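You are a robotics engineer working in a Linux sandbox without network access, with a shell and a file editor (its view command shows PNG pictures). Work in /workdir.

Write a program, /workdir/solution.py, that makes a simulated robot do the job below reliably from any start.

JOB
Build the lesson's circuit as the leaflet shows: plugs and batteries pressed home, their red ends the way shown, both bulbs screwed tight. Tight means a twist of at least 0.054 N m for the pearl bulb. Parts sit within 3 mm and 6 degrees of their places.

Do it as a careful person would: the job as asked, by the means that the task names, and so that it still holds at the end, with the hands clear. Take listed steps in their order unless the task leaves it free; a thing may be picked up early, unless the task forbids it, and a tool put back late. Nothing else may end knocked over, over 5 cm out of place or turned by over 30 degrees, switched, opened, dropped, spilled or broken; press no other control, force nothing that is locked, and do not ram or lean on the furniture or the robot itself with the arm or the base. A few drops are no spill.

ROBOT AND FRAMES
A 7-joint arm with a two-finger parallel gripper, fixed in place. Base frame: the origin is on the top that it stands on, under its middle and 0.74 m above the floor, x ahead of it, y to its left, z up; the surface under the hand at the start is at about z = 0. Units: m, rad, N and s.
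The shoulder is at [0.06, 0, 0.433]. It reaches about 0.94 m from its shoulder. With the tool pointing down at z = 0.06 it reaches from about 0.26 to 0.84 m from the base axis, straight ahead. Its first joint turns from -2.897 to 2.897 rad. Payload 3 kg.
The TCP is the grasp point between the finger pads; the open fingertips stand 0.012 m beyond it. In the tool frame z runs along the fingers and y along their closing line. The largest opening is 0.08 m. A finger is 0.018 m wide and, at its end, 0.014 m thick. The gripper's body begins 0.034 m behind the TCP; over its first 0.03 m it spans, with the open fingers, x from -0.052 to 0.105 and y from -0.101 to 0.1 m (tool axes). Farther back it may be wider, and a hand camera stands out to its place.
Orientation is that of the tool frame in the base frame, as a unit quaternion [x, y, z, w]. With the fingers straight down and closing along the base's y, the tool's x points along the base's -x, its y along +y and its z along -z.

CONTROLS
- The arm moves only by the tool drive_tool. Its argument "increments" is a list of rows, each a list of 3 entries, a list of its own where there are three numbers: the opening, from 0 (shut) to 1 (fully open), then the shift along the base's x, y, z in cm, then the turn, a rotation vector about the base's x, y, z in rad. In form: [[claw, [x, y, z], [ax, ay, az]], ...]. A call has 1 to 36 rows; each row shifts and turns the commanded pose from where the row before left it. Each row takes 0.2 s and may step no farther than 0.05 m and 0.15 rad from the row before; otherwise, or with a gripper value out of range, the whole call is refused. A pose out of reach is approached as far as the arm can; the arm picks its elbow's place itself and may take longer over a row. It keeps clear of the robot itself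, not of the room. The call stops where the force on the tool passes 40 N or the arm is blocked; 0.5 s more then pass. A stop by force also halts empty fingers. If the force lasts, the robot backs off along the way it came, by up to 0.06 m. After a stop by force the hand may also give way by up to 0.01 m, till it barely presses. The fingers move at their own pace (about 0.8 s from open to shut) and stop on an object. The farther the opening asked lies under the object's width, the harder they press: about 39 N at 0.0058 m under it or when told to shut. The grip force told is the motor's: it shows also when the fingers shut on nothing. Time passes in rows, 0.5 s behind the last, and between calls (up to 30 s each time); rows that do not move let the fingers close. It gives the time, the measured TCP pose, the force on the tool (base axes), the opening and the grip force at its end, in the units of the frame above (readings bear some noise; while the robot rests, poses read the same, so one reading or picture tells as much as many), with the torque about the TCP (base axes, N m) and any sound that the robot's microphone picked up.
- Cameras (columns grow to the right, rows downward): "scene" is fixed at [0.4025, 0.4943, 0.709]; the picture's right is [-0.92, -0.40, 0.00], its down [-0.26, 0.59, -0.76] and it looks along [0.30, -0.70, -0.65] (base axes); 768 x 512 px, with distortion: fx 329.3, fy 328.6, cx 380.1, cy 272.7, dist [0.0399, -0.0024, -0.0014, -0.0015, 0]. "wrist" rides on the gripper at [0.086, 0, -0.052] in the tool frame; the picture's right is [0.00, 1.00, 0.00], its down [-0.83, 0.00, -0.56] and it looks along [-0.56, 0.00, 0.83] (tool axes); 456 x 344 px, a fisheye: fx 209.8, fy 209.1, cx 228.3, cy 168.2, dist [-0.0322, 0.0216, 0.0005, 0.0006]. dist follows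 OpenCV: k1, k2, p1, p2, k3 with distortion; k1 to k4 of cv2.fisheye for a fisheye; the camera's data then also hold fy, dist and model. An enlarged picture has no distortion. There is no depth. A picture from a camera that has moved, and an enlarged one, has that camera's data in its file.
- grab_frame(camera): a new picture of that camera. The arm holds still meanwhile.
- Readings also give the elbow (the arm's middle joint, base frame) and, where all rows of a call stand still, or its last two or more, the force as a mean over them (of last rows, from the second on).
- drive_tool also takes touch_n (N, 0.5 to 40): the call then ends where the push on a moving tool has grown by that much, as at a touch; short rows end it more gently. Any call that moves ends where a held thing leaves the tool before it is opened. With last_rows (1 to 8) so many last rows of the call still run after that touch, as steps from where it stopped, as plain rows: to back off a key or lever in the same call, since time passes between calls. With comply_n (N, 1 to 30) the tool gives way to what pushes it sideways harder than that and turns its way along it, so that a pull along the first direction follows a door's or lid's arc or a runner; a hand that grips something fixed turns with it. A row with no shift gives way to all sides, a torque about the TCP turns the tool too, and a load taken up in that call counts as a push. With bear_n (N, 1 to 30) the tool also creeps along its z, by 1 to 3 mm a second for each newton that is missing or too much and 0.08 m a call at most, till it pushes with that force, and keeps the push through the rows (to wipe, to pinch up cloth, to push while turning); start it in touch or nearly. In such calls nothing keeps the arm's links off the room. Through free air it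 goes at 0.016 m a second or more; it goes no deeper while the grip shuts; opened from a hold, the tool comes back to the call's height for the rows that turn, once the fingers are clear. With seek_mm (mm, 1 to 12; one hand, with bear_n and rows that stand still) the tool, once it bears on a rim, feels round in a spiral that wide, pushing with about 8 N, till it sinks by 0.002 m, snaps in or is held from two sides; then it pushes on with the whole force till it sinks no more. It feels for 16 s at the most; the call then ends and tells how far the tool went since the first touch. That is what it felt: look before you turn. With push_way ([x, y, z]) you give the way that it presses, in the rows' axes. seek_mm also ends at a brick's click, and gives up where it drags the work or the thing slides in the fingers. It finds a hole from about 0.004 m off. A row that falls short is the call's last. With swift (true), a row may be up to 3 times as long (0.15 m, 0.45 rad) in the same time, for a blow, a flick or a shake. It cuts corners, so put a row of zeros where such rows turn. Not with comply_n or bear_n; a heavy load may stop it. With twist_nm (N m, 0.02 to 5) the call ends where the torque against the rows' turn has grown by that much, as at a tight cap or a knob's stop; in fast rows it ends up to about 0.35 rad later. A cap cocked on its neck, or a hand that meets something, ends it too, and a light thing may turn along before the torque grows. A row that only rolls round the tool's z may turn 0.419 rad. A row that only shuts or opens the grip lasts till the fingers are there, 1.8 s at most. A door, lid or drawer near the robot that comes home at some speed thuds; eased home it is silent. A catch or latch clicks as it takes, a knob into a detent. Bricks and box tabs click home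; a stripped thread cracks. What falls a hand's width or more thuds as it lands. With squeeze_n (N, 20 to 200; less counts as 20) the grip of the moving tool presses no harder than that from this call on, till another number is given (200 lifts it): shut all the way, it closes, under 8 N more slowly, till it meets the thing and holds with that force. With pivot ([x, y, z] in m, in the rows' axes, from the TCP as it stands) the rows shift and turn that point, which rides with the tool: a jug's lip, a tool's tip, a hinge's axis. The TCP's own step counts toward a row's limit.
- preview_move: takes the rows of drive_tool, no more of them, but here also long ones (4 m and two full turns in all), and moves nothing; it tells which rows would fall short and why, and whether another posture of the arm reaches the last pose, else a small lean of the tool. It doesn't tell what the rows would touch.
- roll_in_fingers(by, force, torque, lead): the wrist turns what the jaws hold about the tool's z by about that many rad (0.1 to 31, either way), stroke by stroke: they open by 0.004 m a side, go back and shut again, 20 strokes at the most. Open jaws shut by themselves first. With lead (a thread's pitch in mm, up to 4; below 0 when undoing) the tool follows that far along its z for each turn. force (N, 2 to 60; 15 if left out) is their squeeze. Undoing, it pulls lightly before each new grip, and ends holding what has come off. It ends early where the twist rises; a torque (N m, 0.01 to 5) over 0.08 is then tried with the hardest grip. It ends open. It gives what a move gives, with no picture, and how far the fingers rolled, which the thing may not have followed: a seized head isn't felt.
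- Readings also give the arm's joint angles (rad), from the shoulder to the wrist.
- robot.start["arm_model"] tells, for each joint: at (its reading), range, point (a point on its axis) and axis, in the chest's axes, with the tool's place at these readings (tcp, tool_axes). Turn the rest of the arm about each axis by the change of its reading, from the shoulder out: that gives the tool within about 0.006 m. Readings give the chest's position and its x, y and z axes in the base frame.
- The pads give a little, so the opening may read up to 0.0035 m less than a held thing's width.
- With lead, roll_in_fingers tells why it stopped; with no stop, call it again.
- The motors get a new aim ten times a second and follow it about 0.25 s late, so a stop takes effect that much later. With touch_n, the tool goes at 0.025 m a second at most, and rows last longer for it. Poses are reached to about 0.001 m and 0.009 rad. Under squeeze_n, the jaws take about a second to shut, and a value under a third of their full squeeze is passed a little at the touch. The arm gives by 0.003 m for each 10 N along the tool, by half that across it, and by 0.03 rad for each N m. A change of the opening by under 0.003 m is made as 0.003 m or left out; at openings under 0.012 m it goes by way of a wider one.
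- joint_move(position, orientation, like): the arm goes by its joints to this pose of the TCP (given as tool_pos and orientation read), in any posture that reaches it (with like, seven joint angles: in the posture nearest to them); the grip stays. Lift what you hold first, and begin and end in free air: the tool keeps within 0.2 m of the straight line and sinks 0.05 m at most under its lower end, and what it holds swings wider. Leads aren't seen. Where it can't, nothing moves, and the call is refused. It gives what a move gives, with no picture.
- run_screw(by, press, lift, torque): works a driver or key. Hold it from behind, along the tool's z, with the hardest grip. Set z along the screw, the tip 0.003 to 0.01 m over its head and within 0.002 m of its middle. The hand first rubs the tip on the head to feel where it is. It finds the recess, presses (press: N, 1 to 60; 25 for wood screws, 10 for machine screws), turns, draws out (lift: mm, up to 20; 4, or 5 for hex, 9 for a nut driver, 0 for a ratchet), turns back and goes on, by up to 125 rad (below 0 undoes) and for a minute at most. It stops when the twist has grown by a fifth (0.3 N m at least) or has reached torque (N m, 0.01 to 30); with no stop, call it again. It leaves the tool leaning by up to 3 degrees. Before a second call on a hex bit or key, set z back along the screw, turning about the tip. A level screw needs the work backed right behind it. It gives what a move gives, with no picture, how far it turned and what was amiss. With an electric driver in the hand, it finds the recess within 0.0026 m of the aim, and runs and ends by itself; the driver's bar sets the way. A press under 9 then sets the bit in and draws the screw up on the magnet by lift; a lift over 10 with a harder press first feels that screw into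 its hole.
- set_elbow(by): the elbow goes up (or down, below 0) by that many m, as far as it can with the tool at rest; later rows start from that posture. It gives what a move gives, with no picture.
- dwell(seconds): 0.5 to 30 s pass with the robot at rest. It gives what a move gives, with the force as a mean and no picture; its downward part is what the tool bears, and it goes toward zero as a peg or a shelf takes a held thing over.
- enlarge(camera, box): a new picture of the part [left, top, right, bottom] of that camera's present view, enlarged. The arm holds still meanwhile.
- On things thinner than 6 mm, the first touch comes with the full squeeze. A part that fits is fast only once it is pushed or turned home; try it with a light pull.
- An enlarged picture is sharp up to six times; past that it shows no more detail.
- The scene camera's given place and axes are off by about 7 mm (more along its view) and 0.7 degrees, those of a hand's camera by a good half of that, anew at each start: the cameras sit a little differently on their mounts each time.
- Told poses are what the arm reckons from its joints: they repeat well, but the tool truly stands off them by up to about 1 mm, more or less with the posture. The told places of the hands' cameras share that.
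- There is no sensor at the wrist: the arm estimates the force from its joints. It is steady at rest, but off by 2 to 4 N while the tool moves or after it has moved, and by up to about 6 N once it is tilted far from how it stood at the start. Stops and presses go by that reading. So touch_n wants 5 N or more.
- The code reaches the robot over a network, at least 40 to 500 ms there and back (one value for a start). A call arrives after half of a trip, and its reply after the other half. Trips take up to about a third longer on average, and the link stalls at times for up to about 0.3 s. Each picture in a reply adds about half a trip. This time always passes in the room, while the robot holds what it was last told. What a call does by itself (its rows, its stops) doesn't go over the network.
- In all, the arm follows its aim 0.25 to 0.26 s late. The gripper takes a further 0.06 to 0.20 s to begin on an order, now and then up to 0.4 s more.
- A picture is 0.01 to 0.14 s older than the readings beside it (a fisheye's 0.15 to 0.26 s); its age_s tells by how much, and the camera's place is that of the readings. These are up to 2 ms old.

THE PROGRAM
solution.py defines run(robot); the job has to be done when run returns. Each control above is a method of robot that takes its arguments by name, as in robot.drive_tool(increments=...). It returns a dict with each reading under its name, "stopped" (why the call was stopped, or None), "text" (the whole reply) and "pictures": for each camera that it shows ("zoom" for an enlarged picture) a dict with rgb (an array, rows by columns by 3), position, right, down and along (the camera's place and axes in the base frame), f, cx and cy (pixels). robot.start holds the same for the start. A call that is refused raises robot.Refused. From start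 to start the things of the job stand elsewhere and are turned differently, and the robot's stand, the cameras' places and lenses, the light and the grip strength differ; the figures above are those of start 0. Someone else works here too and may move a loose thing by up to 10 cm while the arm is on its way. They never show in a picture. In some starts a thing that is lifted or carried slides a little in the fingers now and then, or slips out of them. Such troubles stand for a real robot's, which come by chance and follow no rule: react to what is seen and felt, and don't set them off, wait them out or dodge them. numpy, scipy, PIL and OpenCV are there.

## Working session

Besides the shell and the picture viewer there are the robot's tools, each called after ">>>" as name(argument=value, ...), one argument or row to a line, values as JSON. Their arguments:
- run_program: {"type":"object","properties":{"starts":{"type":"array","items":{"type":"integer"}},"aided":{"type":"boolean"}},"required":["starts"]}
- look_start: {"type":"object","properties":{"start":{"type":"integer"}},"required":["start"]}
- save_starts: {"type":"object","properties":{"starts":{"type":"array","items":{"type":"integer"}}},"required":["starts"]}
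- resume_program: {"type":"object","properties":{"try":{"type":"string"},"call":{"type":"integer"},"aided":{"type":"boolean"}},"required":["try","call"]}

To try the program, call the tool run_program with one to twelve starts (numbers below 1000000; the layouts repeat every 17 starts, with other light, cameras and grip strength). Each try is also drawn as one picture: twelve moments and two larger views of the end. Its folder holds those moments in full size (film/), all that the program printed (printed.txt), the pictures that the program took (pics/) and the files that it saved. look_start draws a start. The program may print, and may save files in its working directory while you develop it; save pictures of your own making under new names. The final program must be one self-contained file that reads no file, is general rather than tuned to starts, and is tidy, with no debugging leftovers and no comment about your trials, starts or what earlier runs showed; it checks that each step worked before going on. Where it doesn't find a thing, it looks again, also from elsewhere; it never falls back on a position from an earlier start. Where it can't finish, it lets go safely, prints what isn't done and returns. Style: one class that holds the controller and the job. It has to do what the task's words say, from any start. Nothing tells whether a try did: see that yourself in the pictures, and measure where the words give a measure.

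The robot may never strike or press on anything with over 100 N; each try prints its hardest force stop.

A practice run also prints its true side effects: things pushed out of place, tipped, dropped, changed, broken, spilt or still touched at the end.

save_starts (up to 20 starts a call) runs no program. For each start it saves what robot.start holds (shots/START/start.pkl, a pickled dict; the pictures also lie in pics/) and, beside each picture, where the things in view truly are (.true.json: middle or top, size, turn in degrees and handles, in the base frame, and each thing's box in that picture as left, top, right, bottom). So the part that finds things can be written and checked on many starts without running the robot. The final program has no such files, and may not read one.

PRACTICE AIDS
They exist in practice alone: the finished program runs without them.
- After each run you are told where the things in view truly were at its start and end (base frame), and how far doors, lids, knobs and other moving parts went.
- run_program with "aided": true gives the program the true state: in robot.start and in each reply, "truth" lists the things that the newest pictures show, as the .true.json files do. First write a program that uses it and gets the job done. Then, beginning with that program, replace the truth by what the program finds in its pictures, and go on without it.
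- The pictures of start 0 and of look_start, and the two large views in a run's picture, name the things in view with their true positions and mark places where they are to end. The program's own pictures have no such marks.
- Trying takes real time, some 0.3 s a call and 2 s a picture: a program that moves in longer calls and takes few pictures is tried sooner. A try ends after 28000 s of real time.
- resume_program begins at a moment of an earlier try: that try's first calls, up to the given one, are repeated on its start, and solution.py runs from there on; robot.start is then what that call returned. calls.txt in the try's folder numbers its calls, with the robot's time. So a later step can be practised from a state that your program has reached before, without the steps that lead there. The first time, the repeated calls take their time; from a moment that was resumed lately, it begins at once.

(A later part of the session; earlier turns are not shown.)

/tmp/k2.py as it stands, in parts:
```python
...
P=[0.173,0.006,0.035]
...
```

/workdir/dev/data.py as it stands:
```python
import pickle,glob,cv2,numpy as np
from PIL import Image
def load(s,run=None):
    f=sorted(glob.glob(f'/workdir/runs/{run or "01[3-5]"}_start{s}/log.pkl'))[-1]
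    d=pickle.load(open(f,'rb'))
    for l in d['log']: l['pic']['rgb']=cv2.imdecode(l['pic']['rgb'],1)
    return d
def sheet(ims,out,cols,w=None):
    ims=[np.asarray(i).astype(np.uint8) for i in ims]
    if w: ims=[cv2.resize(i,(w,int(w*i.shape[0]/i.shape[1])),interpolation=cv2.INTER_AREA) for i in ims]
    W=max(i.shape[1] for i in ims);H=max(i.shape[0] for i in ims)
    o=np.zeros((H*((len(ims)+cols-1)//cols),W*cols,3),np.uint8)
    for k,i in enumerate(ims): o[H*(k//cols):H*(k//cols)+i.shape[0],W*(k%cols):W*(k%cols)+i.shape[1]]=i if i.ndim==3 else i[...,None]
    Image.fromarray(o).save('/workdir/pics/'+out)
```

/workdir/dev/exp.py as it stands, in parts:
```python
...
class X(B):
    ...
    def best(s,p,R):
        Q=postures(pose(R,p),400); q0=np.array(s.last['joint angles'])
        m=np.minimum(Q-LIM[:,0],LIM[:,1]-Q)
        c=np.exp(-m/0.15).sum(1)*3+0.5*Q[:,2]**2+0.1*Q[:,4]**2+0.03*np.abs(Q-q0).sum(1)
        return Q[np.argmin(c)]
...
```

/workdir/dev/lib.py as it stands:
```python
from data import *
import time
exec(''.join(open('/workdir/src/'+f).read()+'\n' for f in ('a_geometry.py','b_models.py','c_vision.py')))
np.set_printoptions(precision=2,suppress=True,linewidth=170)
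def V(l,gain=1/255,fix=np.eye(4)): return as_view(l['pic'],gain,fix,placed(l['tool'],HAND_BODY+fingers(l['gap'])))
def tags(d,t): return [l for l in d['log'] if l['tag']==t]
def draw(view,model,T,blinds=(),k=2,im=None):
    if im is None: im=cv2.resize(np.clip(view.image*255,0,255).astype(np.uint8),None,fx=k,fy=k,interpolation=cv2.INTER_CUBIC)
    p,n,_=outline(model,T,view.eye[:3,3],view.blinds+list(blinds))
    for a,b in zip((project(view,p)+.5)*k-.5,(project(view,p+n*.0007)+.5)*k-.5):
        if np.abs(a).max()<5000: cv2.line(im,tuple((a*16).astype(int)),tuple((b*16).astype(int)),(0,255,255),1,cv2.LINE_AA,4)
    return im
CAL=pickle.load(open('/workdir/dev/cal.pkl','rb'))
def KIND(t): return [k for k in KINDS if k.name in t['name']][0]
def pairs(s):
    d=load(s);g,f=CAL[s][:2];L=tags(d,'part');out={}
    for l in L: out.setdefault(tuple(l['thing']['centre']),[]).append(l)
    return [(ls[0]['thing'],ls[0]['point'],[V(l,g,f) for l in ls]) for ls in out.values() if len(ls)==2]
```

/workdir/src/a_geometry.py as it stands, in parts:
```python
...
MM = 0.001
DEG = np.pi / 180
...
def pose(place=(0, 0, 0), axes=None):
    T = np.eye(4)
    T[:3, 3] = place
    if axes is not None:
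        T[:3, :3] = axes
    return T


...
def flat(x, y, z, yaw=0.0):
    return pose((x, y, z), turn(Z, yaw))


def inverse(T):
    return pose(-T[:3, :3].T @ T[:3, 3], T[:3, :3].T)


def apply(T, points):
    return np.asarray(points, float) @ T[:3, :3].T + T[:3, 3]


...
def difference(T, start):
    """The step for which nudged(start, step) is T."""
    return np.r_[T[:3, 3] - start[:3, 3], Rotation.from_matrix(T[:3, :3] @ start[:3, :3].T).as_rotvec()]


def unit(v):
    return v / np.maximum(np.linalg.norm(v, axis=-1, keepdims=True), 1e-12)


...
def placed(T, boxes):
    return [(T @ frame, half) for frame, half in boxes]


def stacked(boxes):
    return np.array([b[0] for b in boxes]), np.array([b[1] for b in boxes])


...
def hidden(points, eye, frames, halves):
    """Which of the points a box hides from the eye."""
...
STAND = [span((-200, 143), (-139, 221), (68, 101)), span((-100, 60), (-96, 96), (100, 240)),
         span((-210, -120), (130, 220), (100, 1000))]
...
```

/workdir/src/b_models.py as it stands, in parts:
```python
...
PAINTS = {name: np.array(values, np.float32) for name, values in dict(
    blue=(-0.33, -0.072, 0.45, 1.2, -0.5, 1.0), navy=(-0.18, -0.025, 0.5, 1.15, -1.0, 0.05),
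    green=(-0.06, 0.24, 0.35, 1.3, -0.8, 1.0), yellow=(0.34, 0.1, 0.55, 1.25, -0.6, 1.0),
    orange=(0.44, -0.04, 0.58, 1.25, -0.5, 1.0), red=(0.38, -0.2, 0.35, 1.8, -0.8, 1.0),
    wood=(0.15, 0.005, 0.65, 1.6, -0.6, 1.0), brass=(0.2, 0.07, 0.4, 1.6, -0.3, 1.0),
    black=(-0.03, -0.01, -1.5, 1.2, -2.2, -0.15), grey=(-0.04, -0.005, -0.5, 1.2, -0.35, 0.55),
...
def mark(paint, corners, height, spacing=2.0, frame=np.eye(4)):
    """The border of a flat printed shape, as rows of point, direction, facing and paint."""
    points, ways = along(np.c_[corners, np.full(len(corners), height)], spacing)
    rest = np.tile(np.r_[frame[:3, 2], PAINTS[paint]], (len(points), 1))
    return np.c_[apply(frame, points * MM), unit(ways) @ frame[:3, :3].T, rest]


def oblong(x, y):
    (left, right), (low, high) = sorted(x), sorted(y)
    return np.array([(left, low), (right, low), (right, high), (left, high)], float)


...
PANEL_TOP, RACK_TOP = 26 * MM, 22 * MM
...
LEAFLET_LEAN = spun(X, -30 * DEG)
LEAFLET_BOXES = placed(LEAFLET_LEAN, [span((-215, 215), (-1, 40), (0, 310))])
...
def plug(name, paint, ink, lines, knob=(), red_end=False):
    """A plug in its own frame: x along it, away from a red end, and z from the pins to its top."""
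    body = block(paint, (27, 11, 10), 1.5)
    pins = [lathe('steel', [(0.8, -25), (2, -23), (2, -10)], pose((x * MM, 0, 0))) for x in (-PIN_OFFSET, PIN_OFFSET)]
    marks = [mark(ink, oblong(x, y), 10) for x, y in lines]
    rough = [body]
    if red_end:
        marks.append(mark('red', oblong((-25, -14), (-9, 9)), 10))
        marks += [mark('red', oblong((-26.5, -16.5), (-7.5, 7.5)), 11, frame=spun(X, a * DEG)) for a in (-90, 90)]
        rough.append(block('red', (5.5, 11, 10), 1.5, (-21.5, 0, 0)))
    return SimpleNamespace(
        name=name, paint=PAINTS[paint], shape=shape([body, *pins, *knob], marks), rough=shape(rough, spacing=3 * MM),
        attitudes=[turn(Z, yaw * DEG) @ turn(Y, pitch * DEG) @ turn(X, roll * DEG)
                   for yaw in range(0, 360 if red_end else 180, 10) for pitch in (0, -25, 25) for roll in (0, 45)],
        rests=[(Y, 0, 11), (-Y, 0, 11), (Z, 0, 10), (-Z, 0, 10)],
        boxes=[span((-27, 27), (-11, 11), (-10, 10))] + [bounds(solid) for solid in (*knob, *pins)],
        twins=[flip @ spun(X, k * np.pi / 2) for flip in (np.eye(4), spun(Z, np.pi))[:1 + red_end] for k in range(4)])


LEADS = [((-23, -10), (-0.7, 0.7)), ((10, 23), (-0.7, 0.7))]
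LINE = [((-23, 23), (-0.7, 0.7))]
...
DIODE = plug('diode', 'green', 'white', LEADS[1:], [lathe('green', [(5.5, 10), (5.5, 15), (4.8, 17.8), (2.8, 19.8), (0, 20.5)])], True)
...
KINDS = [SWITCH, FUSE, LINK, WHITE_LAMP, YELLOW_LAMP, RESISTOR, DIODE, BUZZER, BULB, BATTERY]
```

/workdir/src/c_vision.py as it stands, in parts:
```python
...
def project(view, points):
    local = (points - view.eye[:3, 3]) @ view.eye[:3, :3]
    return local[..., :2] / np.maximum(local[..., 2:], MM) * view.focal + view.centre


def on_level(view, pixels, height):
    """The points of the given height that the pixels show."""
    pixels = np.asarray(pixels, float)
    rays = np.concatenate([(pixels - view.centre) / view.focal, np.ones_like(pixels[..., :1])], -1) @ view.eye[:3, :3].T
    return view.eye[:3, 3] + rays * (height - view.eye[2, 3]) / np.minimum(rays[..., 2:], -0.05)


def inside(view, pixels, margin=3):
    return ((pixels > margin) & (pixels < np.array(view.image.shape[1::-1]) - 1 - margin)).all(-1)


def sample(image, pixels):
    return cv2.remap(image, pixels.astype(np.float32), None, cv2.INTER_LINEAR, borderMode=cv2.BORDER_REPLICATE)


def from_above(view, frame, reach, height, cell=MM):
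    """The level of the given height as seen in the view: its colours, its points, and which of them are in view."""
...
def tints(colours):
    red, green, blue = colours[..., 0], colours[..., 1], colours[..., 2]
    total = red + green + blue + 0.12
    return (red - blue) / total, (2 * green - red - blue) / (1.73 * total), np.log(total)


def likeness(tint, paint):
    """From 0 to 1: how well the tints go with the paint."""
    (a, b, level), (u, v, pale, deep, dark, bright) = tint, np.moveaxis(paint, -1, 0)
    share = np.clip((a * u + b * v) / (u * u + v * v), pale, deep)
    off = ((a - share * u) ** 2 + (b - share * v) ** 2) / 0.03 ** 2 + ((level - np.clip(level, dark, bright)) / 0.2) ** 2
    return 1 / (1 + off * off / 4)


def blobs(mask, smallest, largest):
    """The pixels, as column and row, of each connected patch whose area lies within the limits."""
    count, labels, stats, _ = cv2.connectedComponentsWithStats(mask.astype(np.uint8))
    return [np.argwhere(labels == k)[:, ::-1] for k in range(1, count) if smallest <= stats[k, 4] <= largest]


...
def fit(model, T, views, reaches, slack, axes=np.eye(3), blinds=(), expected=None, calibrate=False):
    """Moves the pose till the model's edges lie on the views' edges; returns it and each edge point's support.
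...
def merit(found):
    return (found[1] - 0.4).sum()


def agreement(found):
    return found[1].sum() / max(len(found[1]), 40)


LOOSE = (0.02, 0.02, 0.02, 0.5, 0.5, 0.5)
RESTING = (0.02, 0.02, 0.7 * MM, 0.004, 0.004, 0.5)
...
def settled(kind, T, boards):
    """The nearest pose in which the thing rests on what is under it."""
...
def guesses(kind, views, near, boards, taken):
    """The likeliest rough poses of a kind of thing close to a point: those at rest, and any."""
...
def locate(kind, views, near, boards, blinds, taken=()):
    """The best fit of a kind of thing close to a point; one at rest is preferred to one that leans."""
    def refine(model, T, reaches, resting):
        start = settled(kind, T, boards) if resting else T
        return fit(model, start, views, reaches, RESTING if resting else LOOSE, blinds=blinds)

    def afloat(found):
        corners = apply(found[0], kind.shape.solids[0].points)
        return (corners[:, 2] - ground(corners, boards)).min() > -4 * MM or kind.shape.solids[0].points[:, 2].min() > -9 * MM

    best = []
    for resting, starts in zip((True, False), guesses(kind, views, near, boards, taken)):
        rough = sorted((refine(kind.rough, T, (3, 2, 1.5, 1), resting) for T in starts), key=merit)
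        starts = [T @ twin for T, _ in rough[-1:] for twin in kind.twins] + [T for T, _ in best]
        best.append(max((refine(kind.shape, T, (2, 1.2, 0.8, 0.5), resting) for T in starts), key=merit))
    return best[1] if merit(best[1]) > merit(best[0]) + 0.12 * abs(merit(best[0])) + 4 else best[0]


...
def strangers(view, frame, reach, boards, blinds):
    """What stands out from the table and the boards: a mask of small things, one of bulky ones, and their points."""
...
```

View /workdir/pics/a.png

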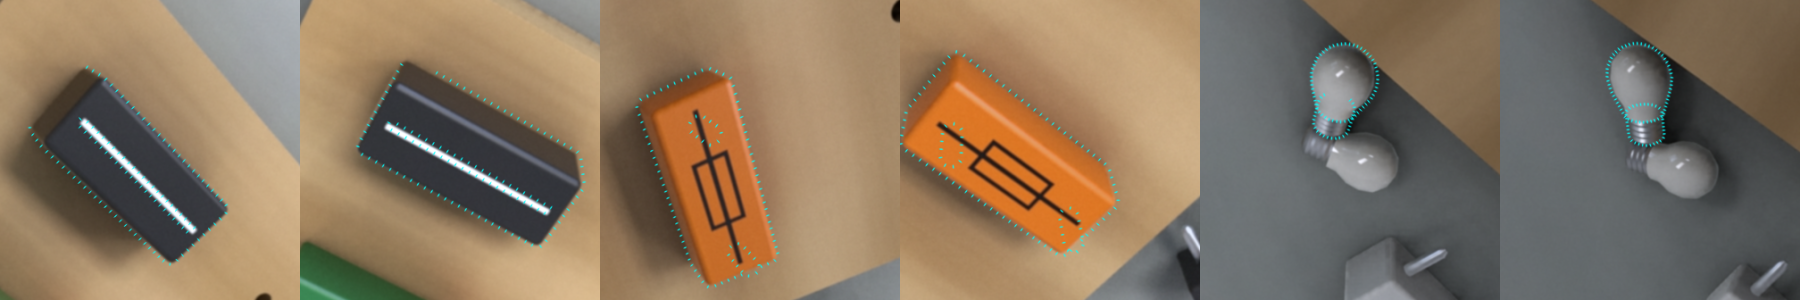

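```bash
cd /workdir/dev && cat > t6.py <<'E'
from lib import *
for s,name in ((11,'fuse'),(5,'link')):
  for t,p,vs in pairs(s):
    k=KIND(t)
    if k.name!=name: continue
    B=CAL[s][3];bl=STAND+[b for o in B for b in placed(o.pose,[(f,h-.0015) for f,h in o.kind.boxes])]
    print(s,name,t['centre'],t['yaw'],t['tilt'],'sep',np.degrees(np.arccos(unit(vs[0].eye[:3,3]-p)@unit(vs[1].eye[:3,3]-p))))
    T0=flat(*t['centre'][:2],.032 if t['tilt']==0 else .011,t['yaw']*DEG)
    if t['tilt']==0:
      for sl in (RESTING,LOOSE):
        f=fit(k.shape,T0,vs,(2,1.2,.8,.5),sl,blinds=bl);print('  from truth',merit(f),difference(f[0],T0)*1000)
    for resting,starts in zip((1,0),guesses(k,vs,p,B,[])):
        for T in starts:
            st=settled(k,T,B) if resting else T
            f=fit(k.rough,st,vs,(3,2,1.5,1),RESTING if resting else LOOSE,blinds=bl)
            print('  ',resting,(T[:3,3]-T0[:3,3])*1000,'->',(f[0][:3,3]-T0[:3,3])*1000,f[0][2,:3],round(merit(f),1),[round(merit(fit(k.shape,settled(k,f[0]@tw,B) if resting else f[0]@tw,vs,(2,1.2,.8,.5),RESTING if resting else LOOSE,blinds=bl))) for tw in k.twins])
E
OMP_NUM_THREADS=1 python t6.py
```

```text
11 fuse [0.278, 0.53, 0.025] -89.0 0 sep 27.680226447109945
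  from truth 47.80690136526873 [ -1.2   -0.02  -0.69  -0.22  -0.04 -16.08]
  from truth 53.055915755772126 [ -1.12   0.25  -1.77  -7.7   -1.75 -15.61]
   1 [-0.31 -1.66  1.  ] -> [-1.25 -0.14 -0.57] [-0. -0.  1.] 41.8 [48, 3, 49, -30]
   1 [-0.31 -1.66  1.  ] -> [-1.25 -0.14 -0.57] [-0. -0.  1.] 41.8 [48, 3, 49, -30]
   1 [-3.31 -1.66  1.  ] -> [-1.25 -0.14 -0.57] [-0. -0.  1.] 41.7 [48, 3, 49, -30]
   1 [-6.31 -1.66  1.  ] -> [-6.52 -1.83  0.04] [0. 0. 1.] -19.0 [-86, -47, -43, -78]
   0 [-0.31 -1.66  1.  ] -> [-1.16  0.22 -1.75] [-0.01 -0.01  1.  ] 46.4 [53, 10, 54, -30]
   0 [-0.31 -1.66  1.  ] -> [-1.16  0.21 -1.75] [-0.   -0.01  1.  ] 46.2 [53, 10, 54, -31]
   0 [-0.31  1.34  1.  ] -> [-1.16  0.23 -1.76] [-0.01 -0.01  1.  ] 46.0 [53, 10, 54, -29]
   0 [-3.31  4.34 -8.  ] -> [-3.24  4.85 -9.33] [0.43 0.01 0.9 ] 6.9 [-37, -20, 2, 1]
5 link [0.617, 0.115, 0.011] 128.0 90 sep 25.355890579435815
   1 [3.71 6.38 0.  ] -> [ 4.64  5.23 -1.37] [0. 0. 1.] 0.6 [-18, 59, -1, 22]
   1 [3.71 3.38 0.  ] -> [ 4.45  5.07 -1.08] [0. 0. 1.] -3.4 [-36, 59, -18, 22]
   1 [3.71 3.38 0.  ] -> [ 4.6   5.14 -1.1 ] [-0. -0.  1.] -1.0 [-34, 59, -17, 22]
   1 [-2.29 12.38  0.  ] -> [-1.93 13.08 -0.99] [-0. -0.  1.] -19.5 [-55, -29, -34, -32]
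   0 [3.71 6.38 0.  ] -> [ 3.82  5.55 -3.17] [0.  0.1 1. ] 14.1 [-15, 64, -2, 3]
   0 [6.71 3.38 0.  ] -> [ 3.82  4.89 -2.07] [0.09 0.11 0.99] 6.9 [-13, 35, 6, 4]
   0 [0.71 9.38 0.  ] -> [-0.63 10.23 -1.58] [-0.38  0.16  0.91] -2.5 [-38, -7, -21, -23]
   0 [3.71 3.38 0.  ] -> [5.69 3.72 0.89] [0.39 0.76 0.52] -5.6 [-11, -9, -25, -13]
5 link [0.6, 0.016, 0.025] -135.0 0 sep 26.18809485130136
  from truth 53.3475675079884 [-0.93  0.6  -0.42 -0.23 -0.11  2.25]
  from truth 47.5152042832524 [   0.48   -0.19   -0.97  -90.72 -133.5     6.84]
   1 [-0.31 -1.66  1.  ] -> [-0.37 -0.03 -0.23] [-0.  0.  1.] -6.1 [54, -35, -10, -24]
   1 [-0.31  1.34  1.  ] -> [-0.97  0.71 -0.48] [-0. -0.  1.] 5.7 [54, -30, 1, -18]
   1 [ 2.69 -1.66  1.  ] -> [ 0.94 -1.21 -0.04] [-0. -0.  1.] -15.0 [54, -31, -24, -25]
   1 [-3.31  4.34  1.  ] -> [-2.68  2.48 -0.03] [-0. -0.  1.] -20.5 [54, -48, -31, -35]
   0 [2.69 1.34 1.  ] -> [2.29 1.04 2.66] [-0.38  0.11  0.92] 2.8 [4, -19, -12, -14]
   0 [ 5.69  4.34 -8.  ] -> [ 4.06  2.73 -4.49] [-0.29 -0.2   0.94] 4.0 [23, -24, -1, -20]
   0 [-0.31 -1.66  1.  ] -> [ 0.07  1.26 -3.15] [ 0.05 -0.01  1.  ] 15.0 [59, -14, 16, 8]
   0 [ 2.69  4.34 -8.  ] -> [ 1.02  3.53 -7.29] [ 0.28 -0.07  0.96] -2.2 [48, -16, -5, -8]
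5 link [0.401, 0.086, 0.025] -135.0 0 sep 25.50282354947387
  from truth 74.38357044418586 [-1.53 -0.64 -0.47 -0.22 -0.17  7.81]
  from truth 91.4720599533405 [-0.52 -0.08 -3.09 14.38 -5.19  4.48]
   1 [-0.35 -0.12  1.  ] -> [-1.65 -0.51 -0.49] [-0. -0.  1.] 17.9 [75, -10, 19, -21]
   1 [-0.35 -0.12  1.  ] -> [-1.7  -0.44 -0.52] [-0. -0.  1.] 18.8 [75, -12, 19, -21]
   1 [ 2.65 -3.12  1.  ] -> [ 1.86 -2.59 -0.03] [-0. -0.  1.] -20.6 [-40, -48, -40, -57]
   1 [-0.35 -3.12  1.  ] -> [-0.33 -1.82 -0.11] [ 0. -0.  1.] -15.1 [75, 7, 11, -7]
   0 [-0.35 -0.12  1.  ] -> [-0.57 -0.26 -2.8 ] [ 0.02 -0.04  1.  ] 30.0 [93, 28, 44, 14]
   0 [-0.35 -0.12  1.  ] -> [-0.36 -0.29 -3.17] [ 0.04 -0.04  1.  ] 28.0 [93, 28, 44, 14]
   0 [-0.35 -0.12  1.  ] -> [-0.09  0.77 -0.75] [-0.18  0.02  0.98] 6.3 [92, 27, 6, 16]
   0 [-0.35 -0.12  1.  ] -> [-0.55 -0.22 -2.83] [ 0.02 -0.04  1.  ] 30.2 [93, 27, 43, 14]
```

```bash
cd /workdir && python - <<'E'
s=open('src/b_models.py').read()
s=s.replace("""    rest = np.tile(np.r_[frame[:3, 2], PAINTS[paint]], (len(points), 1))""","""    rest = np.tile(np.r_[frame[:3, 2], paint], (len(points), 1))""")
import re
s=re.sub(r"mark\('(\w+)',",r"mark(PAINTS['\1'],",s)
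s=s.replace("""    marks = [mark(ink, oblong(x, y), 10) for x, y in lines]""","""    blurred_ink = np.r_[PAINTS[paint][:2], -0.5, 1.2, ink]
    marks = [mark(blurred_ink, oblong(x, y), 10) for x, y in lines]""")
s=s.replace("LEADS = [","DARK, LIGHT = (-2.2, 0.3), (0.1, 1.3)\nLEADS = [")
s=re.sub(r"(plug\('[\w ]+', '\w+'), 'white'",r"\1, LIGHT",s)
s=re.sub(r"(plug\('[\w ]+', '\w+'), 'black'",r"\1, DARK",s)
open('src/b_models.py','w').write(s)
s=open('src/c_vision.py').read()
a=s.index("    def afloat"); b=s.index("    best = []\n    for resting")
s=s[:a]+s[b:]
s=s.replace("""    return best[1] if merit(best[1]) > merit(best[0]) + 0.12 * abs(merit(best[0])) + 4 else best[0]
""","""    lying, leaning = best
    off = difference(leaning[0], settled(kind, leaning[0], boards))
    if abs(off[2]) < 5 * MM and np.linalg.norm(off[3:]) < 7 * DEG:
        return max(lying, refine(kind.shape, leaning[0], (2, 1.2, 0.8, 0.5), True), key=merit)
    return leaning if merit(leaning) > merit(lying) + 0.12 * abs(merit(lying)) + 4 else lying
""")
open('src/c_vision.py','w').write(s)
E
cd dev; export OMP_NUM_THREADS=1; python t1.py >/dev/null; time python t2.py; python - <<'E'
import pickle,numpy as np
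R=pickle.load(open('fits.pkl','rb'))
for (s,c),r in R.items():
    if r[0]['tilt'] not in (0,90,79,180) and 'battery' not in r[0]['name']: print(s,r[0]['name'],r[0]['tilt'],r[0]['foot_top_z'],np.round(r[1][2,:],3),round(r[3],1))
E
```

```text
14 bulb 20.8/0.69 (78,79)
push switch q [0.66 0.66 0.7 ] err [ 0.03  0.09 -0.76] [0.77 0.79 0.14] 
fuse q [0.59 0.6  0.72] err [-0.11 -0.12 -0.69] [0.81 0.76 0.27] 
link q [0.62 0.67 0.74] err [-0.07 -0.14 -0.86] [0.72 0.81 0.31] 
white lamp q [0.71 0.76 0.83] err [ 0.11  0.01 -1.  ] [0.59 0.71 0.26] 
yellow lamp q [0.64 0.69 0.74] err [-0.43  0.12 -1.09] [0.54 0.68 0.17] 
resistor q [0.63 0.7  0.78] err [-0.02 -0.06 -0.85] [0.73 0.78 0.28] 
diode q [0.49 0.52 0.56] err [-0.01 -0.16 -0.71] [0.62 0.77 0.13] [-0. -0. -0. -0.  0.  0.  0. -0. -0.  0.  0. -1.  1.  0. -0. -0. -0.]
buzzer q [0.66 0.68 0.71] err [-0.1  -0.14 -0.47] [0.51 0.68 0.14] [-0.  0. -0. -0.  0.  0. -0. -0.  0. -0.  0.  0. -0. -1. -0.]
bulb q [0.62 0.7  0.78] err [-0.01 -0.28  0.11] [0.72 0.52 0.13] 
battery q [0.56 0.59 0.65] err [-0.18 -0.83 -0.01] [0.68 0.67 0.13] [-0. -0.  0. -0. -1. -1. -1. -0.  1.  0. -0. -0. -1. -0.  0. -0. -0. -0. -0.  0. -0. -0.  0.  0.  0.  0. -0. -0. -0. -0. -0.  0.]
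time 0.8945999303975407
3 link plug 9 [0.005, 0.043] [-0.005 -0.169  0.986  0.029] 2.4
6 resistor plug 5 [0.006, 0.043] [-0.011  0.087  0.996  0.031] 2.4
real	1m56.740s
user	3m43.279s
sys	0m0.721s
```

```bash
cd /workdir/dev && cat > t7.py <<'E'
from lib import *
ims=[]
for s in range(17):
    d=load(s);g,f,P,B,L=CAL[s]
    Zs=[V(l,g,f) for l in tags(d,'zone')]
    bl=STAND+placed(L,LEAFLET_BOXES)
    things=[t for t in d['truth'] if not t['name'].startswith('circuit')]
    out=[]
    for i,v in enumerate(Zs):
        side=-1 if i<2 else 1
        m,bulky,pts=strangers(v,P@flat(side*.34,0.02,0),(.24,.3),B,bl)
        bs=blobs(m,12,5000)
        cs=[pts[b[:,1],b[:,0]] for b in bs]
        used=set();miss=[]
        for t in things:
            if apply(inverse(P),t['centre'])[0]*side<0: continue
            c=np.array(t['centre']);px=project(v,c)
            c2=on_level(v,px,RACK_TOP)
            ds=[np.linalg.norm(x-c2,axis=1).min() for x in cs]
            hit=[k for k,x in enumerate(ds) if x<.012]
            used|=set(hit)
            if not hit: miss.append(t['name'][:8]+('' if inside(v,px,10) and not hidden(c[None],v.eye[:3,3],*stacked(v.blinds+bl))[0] else '(out)'))
        out.append((miss,len(bs)-len(used)))
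        col=np.clip(from_above(v,P@flat(side*.34,0.02,0),(.24,.3),RACK_TOP,2*MM)[0]*255,0,255).astype(np.uint8)
        col=cv2.resize(col,None,fx=1.25,fy=1.25,interpolation=cv2.INTER_LINEAR)
        for mm,cc in ((m,(255,0,255)),(bulky,(0,255,255))):
            cv2.drawContours(col,cv2.findContours(cv2.resize(mm.astype(np.uint8),None,fx=1.25,fy=1.25,interpolation=0),cv2.RETR_LIST,1)[0],-1,cc,1)
        if i%2==0: ims.append(col[::-1])
    print(s,out)
sheet(ims[:18],'a.png',6);sheet(ims[18:],'b.png',6)
E
OMP_NUM_THREADS=1 python t7.py
```

```text
0 [([], 4), ([], 2), ([], 4), ([], 4)]
1 [([], 4), ([], 2), ([], 6), ([], 3)]
2 [([], 2), ([], 2), ([], 4), ([], 5)]
3 [([], 7), ([], 3), ([], 1), ([], 3)]
4 [([], 6), ([], 4), ([], 2), ([], 2)]
5 [([], 9), ([], 8), ([], 2), ([], 4)]
6 [([], 6), ([], 6), ([], 5), ([], 6)]
7 [([], 2), ([], 3), ([], 8), ([], 11)]
8 [([], 4), ([], 5), ([], 12), ([], 9)]
9 [([], 6), ([], 4), ([], 7), ([], 4)]
10 [([], 10), ([], 2), ([], 5), ([], 3)]
11 [([], 9), ([], 9), ([], 4), ([], 6)]
12 [([], 3), ([], 5), ([], 8), ([], 9)]
13 [([], 3), ([], 0), ([], 7), ([], 6)]
14 [([], 3), ([], 5), ([], 5), ([], 6)]
15 [([], 4), ([], 2), ([], 5), ([], 7)]
16 [([], 8), ([], 7), ([], 3), ([], 3)]
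```

View /workdir/pics/a.png

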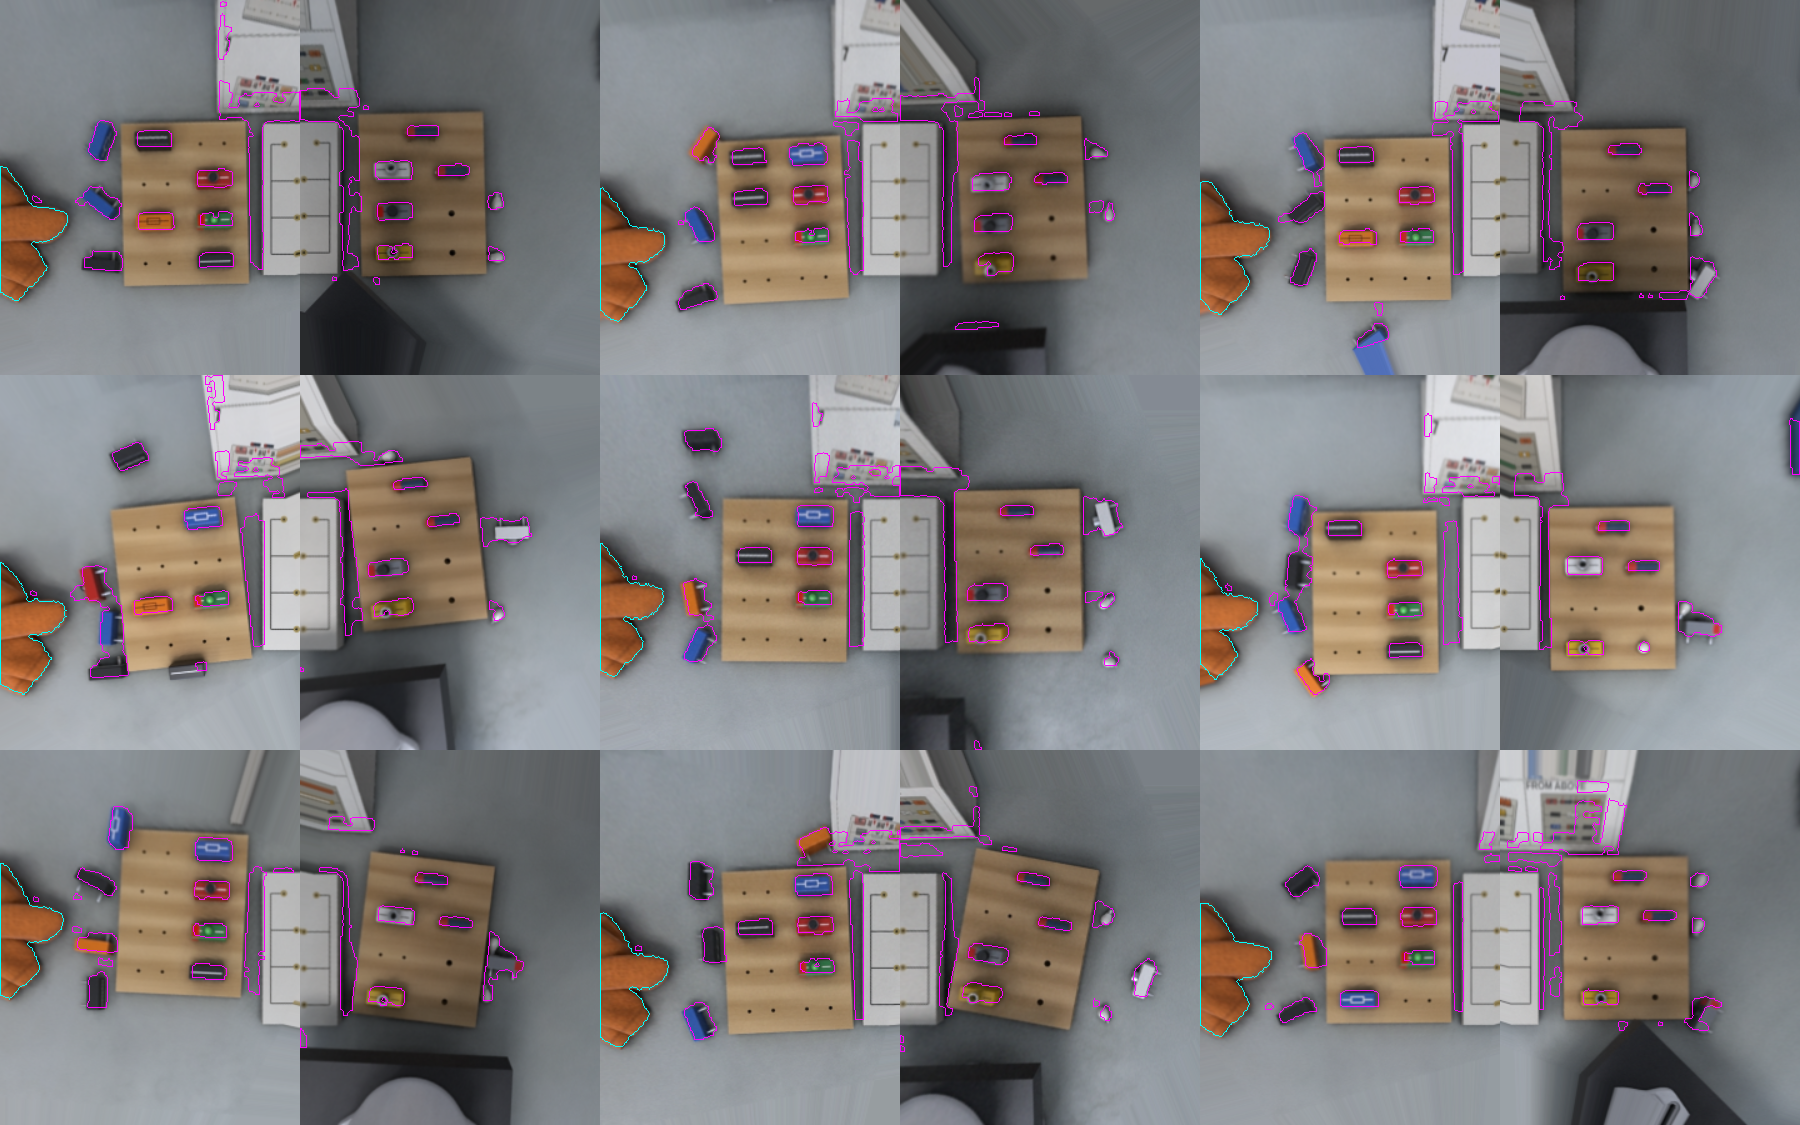

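```bash
cd /workdir/dev && cat > t8.py <<'E'
from lib import *
from multiprocessing import Pool
def share(k,vs,p):
    out=[]
    for v in vs:
        col,_,sh=from_above(v,pose(p),(.035,.035),p[2])
        out.append(((likeness(tints(col),k.paint)>.5)&sh).sum())
    return out
def one(s):
    R=[]
    B=CAL[s][3];bl=STAND+[b for o in B for b in placed(o.pose,[(f,h-.0015) for f,h in o.kind.boxes])]
    for t,p,vs in pairs(s):
        k0=KIND(t);row={}
        for k in KINDS:
            sh=share(k,vs,p)
            if k is k0 or max(sh)>120:
                f=locate(k,vs,p,B,bl);row[k.name]=(merit(f),agreement(f),sh,f[0])
        R.append((s,t,row))
    return R
R=sum(Pool(2).map(one,[0,2,3,5,6,8,9,12,14]),[])
pickle.dump(R,open('conf.pkl','wb'))
for k in KINDS:
    L=[r for r in R if KIND(r[1]) is k]
    print(k.name,'own merit',np.percentile([r[2][k.name][0] for r in L],[0,50]),'share min/max',min(min(r[2][k.name][2]) for r in L),min(max(r[2][k.name][2]) for r in L),'n kinds',np.mean([len(r[2]) for r in L]).round(1))
    for s,t,row in L:
        for n,x in row.items():
            if n!=k.name and (x[0]>.6*row[k.name][0] or x[1]>.47): print('    ',s,n,'%.0f/%.2f vs %.0f/%.2f'%(x[0],x[1],row[k.name][0],row[k.name][1]),'d %.0f'%(np.linalg.norm(x[3][:3,3]-row[k.name][3][:3,3])*1000))
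E
time OMP_NUM_THREADS=1 python t8.py
```

```text
push switch own merit [77.2  94.91] share min/max 906 1149 n kinds 3.9
     5 bulb 12/0.49 vs 96/0.71 d 11
fuse own merit [41.65 99.17] share min/max 1247 1304 n kinds 3.7
link own merit [54.32 80.38] share min/max 226 1164 n kinds 4.0
     0 buzzer 44/0.59 vs 118/0.81 d 0
     2 buzzer 51/0.62 vs 116/0.81 d 1
     2 buzzer 52/0.67 vs 110/0.78 d 4
     3 white lamp 34/0.54 vs 55/0.65 d 1
     3 buzzer 58/0.60 vs 55/0.65 d 0
     3 white lamp 25/0.50 vs 87/0.79 d 0
     3 buzzer 78/0.66 vs 87/0.79 d 0
     3 buzzer 36/0.56 vs 100/0.80 d 0
     5 buzzer 38/0.53 vs 59/0.68 d 0
     5 buzzer 22/0.50 vs 75/0.70 d 0
     6 buzzer 45/0.53 vs 98/0.79 d 0
     6 buzzer 39/0.52 vs 97/0.79 d 0
     8 buzzer 53/0.58 vs 74/0.74 d 0
     8 buzzer 28/0.48 vs 80/0.72 d 0
     8 buzzer 20/0.49 vs 76/0.70 d 0
     9 buzzer 69/0.66 vs 82/0.79 d 0
     9 buzzer 47/0.56 vs 72/0.73 d 0
     9 buzzer 19/0.48 vs 61/0.64 d 1
     12 buzzer 42/0.52 vs 120/0.82 d 1
     12 buzzer 45/0.55 vs 67/0.70 d 0
     14 buzzer 54/0.59 vs 75/0.76 d 0
     14 buzzer 36/0.51 vs 90/0.77 d 1
white lamp own merit [ 86.46 114.39] share min/max 1336 1574 n kinds 3.5
     0 buzzer 64/0.68 vs 129/0.88 d 0
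     2 buzzer 81/0.67 vs 111/0.84 d 0
     5 buzzer 37/0.56 vs 121/0.85 d 0
     5 bulb 20/0.51 vs 121/0.85 d 11
     6 buzzer 32/0.54 vs 86/0.73 d 0
     8 bulb 17/0.52 vs 108/0.80 d 14
     9 buzzer 51/0.56 vs 118/0.85 d 0
     9 bulb 14/0.48 vs 118/0.85 d 12
     12 buzzer 38/0.56 vs 128/0.88 d 0
     14 link 20/0.49 vs 97/0.79 d 0
     14 buzzer 67/0.63 vs 97/0.79 d 0
yellow lamp own merit [64.13 88.45] share min/max 1184 1372 n kinds 4.2
     5 bulb 9/0.47 vs 84/0.71 d 16
     12 bulb 12/0.49 vs 105/0.78 d 16
     14 bulb 8/0.47 vs 106/0.79 d 8
resistor own merit [ 64.3  127.19] share min/max 1241 1503 n kinds 5.2
diode own merit [34.13 44.75] share min/max 771 795 n kinds 2.9
buzzer own merit [ 84.48 102.89] share min/max 725 1003 n kinds 5.0
     0 white lamp 23/0.49 vs 101/0.71 d 1
     2 white lamp 35/0.53 vs 107/0.75 d 0
     5 white lamp 43/0.57 vs 84/0.68 d 0
     6 link 43/0.61 vs 98/0.74 d 0
     6 white lamp 33/0.54 vs 98/0.74 d 0
     9 link 32/0.55 vs 111/0.77 d 0
     9 white lamp 45/0.58 vs 111/0.77 d 0
bulb own merit [35.53 69.3 ] share min/max 260 269 n kinds 3.9
battery own merit [21.22 34.26] share min/max 394 445 n kinds 4.3
real	4m12.444s
user	7m48.205s
sys	0m0.484s
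```

```bash
cd /workdir/dev && cat > t9.py <<'E'
from lib import *
ims=[]
for s in (0,1,3,6,7,8,9,10):
    d=load(s);g,f,P,B,L=CAL[s]
    for l in tags(d,'leaflet')[:2]:
        v=V(l,g,f)
        x,z=np.meshgrid(np.arange(-.35,.35,.001),np.arange(.33,-.02,-.002)[::1])
        pts=apply(L@LEAFLET_LEAN,np.dstack([x,0*x,z]));px=project(v,pts)
        im=np.clip(sample(v.image,px)*255*inside(v,px)[...,None],0,255).astype(np.uint8)
        for xx in (140,350,560): im[-12:,xx]=(255,0,0)
        ims.append(im)
sheet(ims,'a.png',2)
E
python t9.py
```

```text
(no output)
```

View /workdir/pics/a.png

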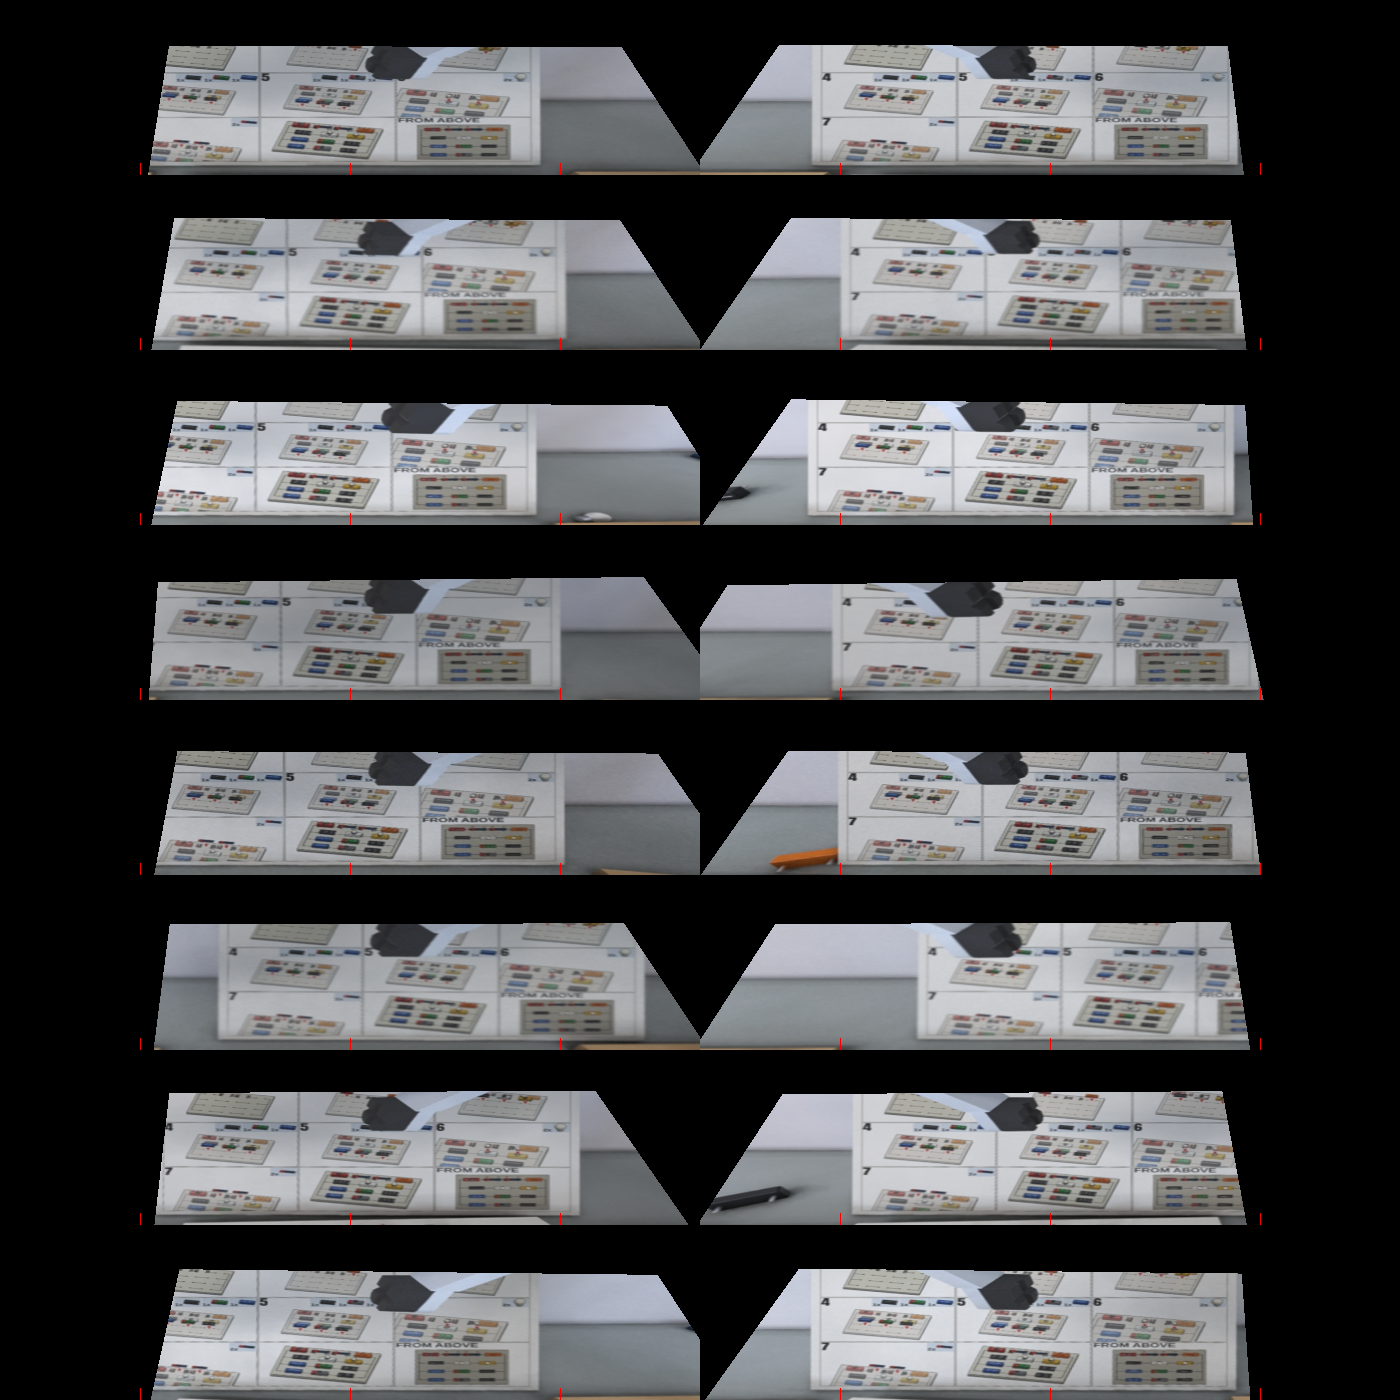

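```bash
cd /workdir && cut -c1-260 runs/012_start1/printed.txt | tail -32; echo; cut -c1-220 runs/008_start1/printed.txt | head -24
```

```text
[-0.9613 -0.2756  0.    ]
jm 2.4s err [ 0.1  0.7  0.1 -2.   0.   0. ] dq [ 0.04  0.   -0.04 -0.    0.    0.   -0.  ] 
jm 3.4s err [-0.5  0.1  0.1 -2.9  1.5 -0.1] dq [-0.02 -0.    0.03 -0.   -0.02  0.02  0.  ] 
at t 9.7 p [0.1897, 0.6408, 0.0231] F [-0.2, -2.3, 17.0] T [-0.56, 0.01, 0.24] g 0.0722 0.7  
shut t 12.1 p [0.1891, 0.6394, 0.0181] F [-3.2, -6.5, 7.7] T [0.28, -0.1, 0.37] g 0.0536 34.8  ['mean force: [-2.51, -4.74, 9.1]']
Traceback (most recent call last):
  File "solution.py", line 158, in run
    (tiltpick if b.p[1]<0.1 else bulb)(b)
    ~~~~~~~~~~~~~~~~~~~~~~~~~~~~~~~~~~^^^
  File "solution.py", line 139, in tiltpick
    b.jm(P+U*0.07,R); b.rel([0,0,-0.05],4); b.show('over'); b.zoom(b.p,0.045); b.zoom(b.p,0.1,'scene')
    ~~~~^^^^^^^^^^^^
  File "solution.py", line 111, in jm
    s.call('joint_move',position=list(p),orientation=list(Rot.from_matrix(R).as_quat()),like=list(q))
    ~~~~~~^^^^^^^^^^^^^^^^^^^^^^^^^^^^^^^^^^^^^^^^^^^^^^^^^^^^^^^^^^^^^^^^^^^^^^^^^^^^^^^^^^^^^^^^^^^
  File "solution.py", line 103, in call
    s.last=getattr(s.r,name)(**k); s.sync(); return s.last
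           ~~~~~~~~~~~~~~~~~^^^^^
Refused: it found no way there; nothing moved

jm 2.8s err [ 0.6 -0.4 -0.3  0.   0.   2. ] dq [-0.12  0.    0.12 -0.   -0.01  0.    0.  ] 
jm 2.6s err [-0.2 -0.3  0.3  0.   6.  -4. ] dq [-0.01 -0.    0.   -0.    0.01  0.   -0.  ] 
  err [-0.1  0.5 -0.1  2.   4.  -4. ]
  err [-0.2 -0.1 -0.1 -6.  -2.   6. ]
  err [ 0.  -0.5  0.1  6.  -2.  -4. ]
  err [ 0.  -0.5  0.   6.  -2.  -4. ]
at t 11.0 p [0.35, 0.4435, 0.038] F [-1.6, -3.2, 1.3] T [0.48, -0.14, -0.06] g 0.068 0.2  
shut t 12.8 p [0.3503, 0.4438, 0.0381] F [-1.5, -2.6, -0.6] T [0.37, -0.13, -0.04] g 0.0533 34.8  ['mean force: [-1.55, -3.05, -0.11]']
up t 14.0 p [0.3504, 0.4436, 0.0405] F [-1.2, -1.3, -0.4] T [0.17, -0.08, -0.11] g 0.0533 34.4  
up t 14.9 p [0.3501, 0.4434, 0.0437] F [-0.1, -2.4, 0.4] T [0.27, -0.03, -0.09] g 0.0533 34.8  
up t 15.8 p [0.3501, 0.4434, 0.0467] F [-1.5, -3.6, -0.6] T [0.42, -0.16, -0.09] g 0.0533 34.5  
up t 16.8 p [0.3503, 0.4436, 0.0496] F [0.5, -1.2, -1.3] T [0.1, 0.08, -0.1] g 0.0533 34.7  
up t 17.9 p [0.3503, 0.4434, 0.0893] F [-2.9, -2.0, 0.2] T [0.23, -0.12, -0.12] g 0.0533 34.9  
dwell t 19.9 p [0.3501, 0.4434, 0.0895] F [-1.2, -1.7, 0.1] T [0.2, 0.06, -0.09] g 0.0533 34.6  ['mean force: [-1.15, -1.51, 0.11]']
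jm 2.9s err [-0.2  0.1  0.3  2.  -0.1 -1.6] dq [-0.05 -0.    0.04  0.   -0.02 -0.02  0.01] 
  err [ 0.7  0.   0.4  0.1  2.  -1.6]
  err [-0.4 -0.4 -0.3 -1.9  2.1 -1.6]
  err [-0.1  0.1 -0.4  3.8 -6.1  6.4]
over t 25.6 p [0.3043, 0.2, 0.0576] F [0.5, -1.8, -0.4] T [0.22, 0.18, -0.09] g 0.0533 35.2  
down t 26.9 p [0.3044, 0.2001, 0.0559] F [0.3, -3.7, 1.0] T [0.46, 0.03, -0.02] g 0.0533 35.2  
down t 27.8 p [0.3046, 0.2002, 0.0542] F [-0.3, -2.8, 3.1] T [0.35, -0.05, -0.03] g 0.0533 34.5  
down t 28.7 p [0.3047, 0.2002, 0.0525] F [1.5, -0.8, 1.2] T [0.35, -0.01, 0.01] g 0.0533 34.6  
down t 29.6 p [0.3048, 0.2001, 0.0501] F [1.4, -0.6, 3.0] T [0.34, -0.02, -0.02] g 0.0533 34.8  
down t 30.5 p [0.3047, 0.2004, 0.0485] F [2.6, -0.6, 3.4] T [0.36, 0.01, 0.04] g 0.0533 34.8  
```

```bash
cd /workdir/dev && python - <<'E'
from lib import *
ims=[]
for s in (0,7):
    d=load(s);g,f,P,B,L=CAL[s]
    for l in tags(d,'panel')[1:3]:
        v=V(l,g,f)
        for h in (.026,):
            ims.append(np.clip(from_above(v,P@flat(0,.087,0),(.085,.03),h,.25*MM)[0][::-1]*255,0,255))
for s in (0,7,9):
  for t,p,vs in pairs(s):
    if 'diode' in t['name']:
        T,q=locate(DIODE,vs,p,CAL[s][3],[])
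        ims.append(np.hstack([draw(v,DIODE.shape,T,[],1)[108:348,58:398] for v in vs]))
sheet(ims,'a.png',2)
E
```

```text
(no output)
```

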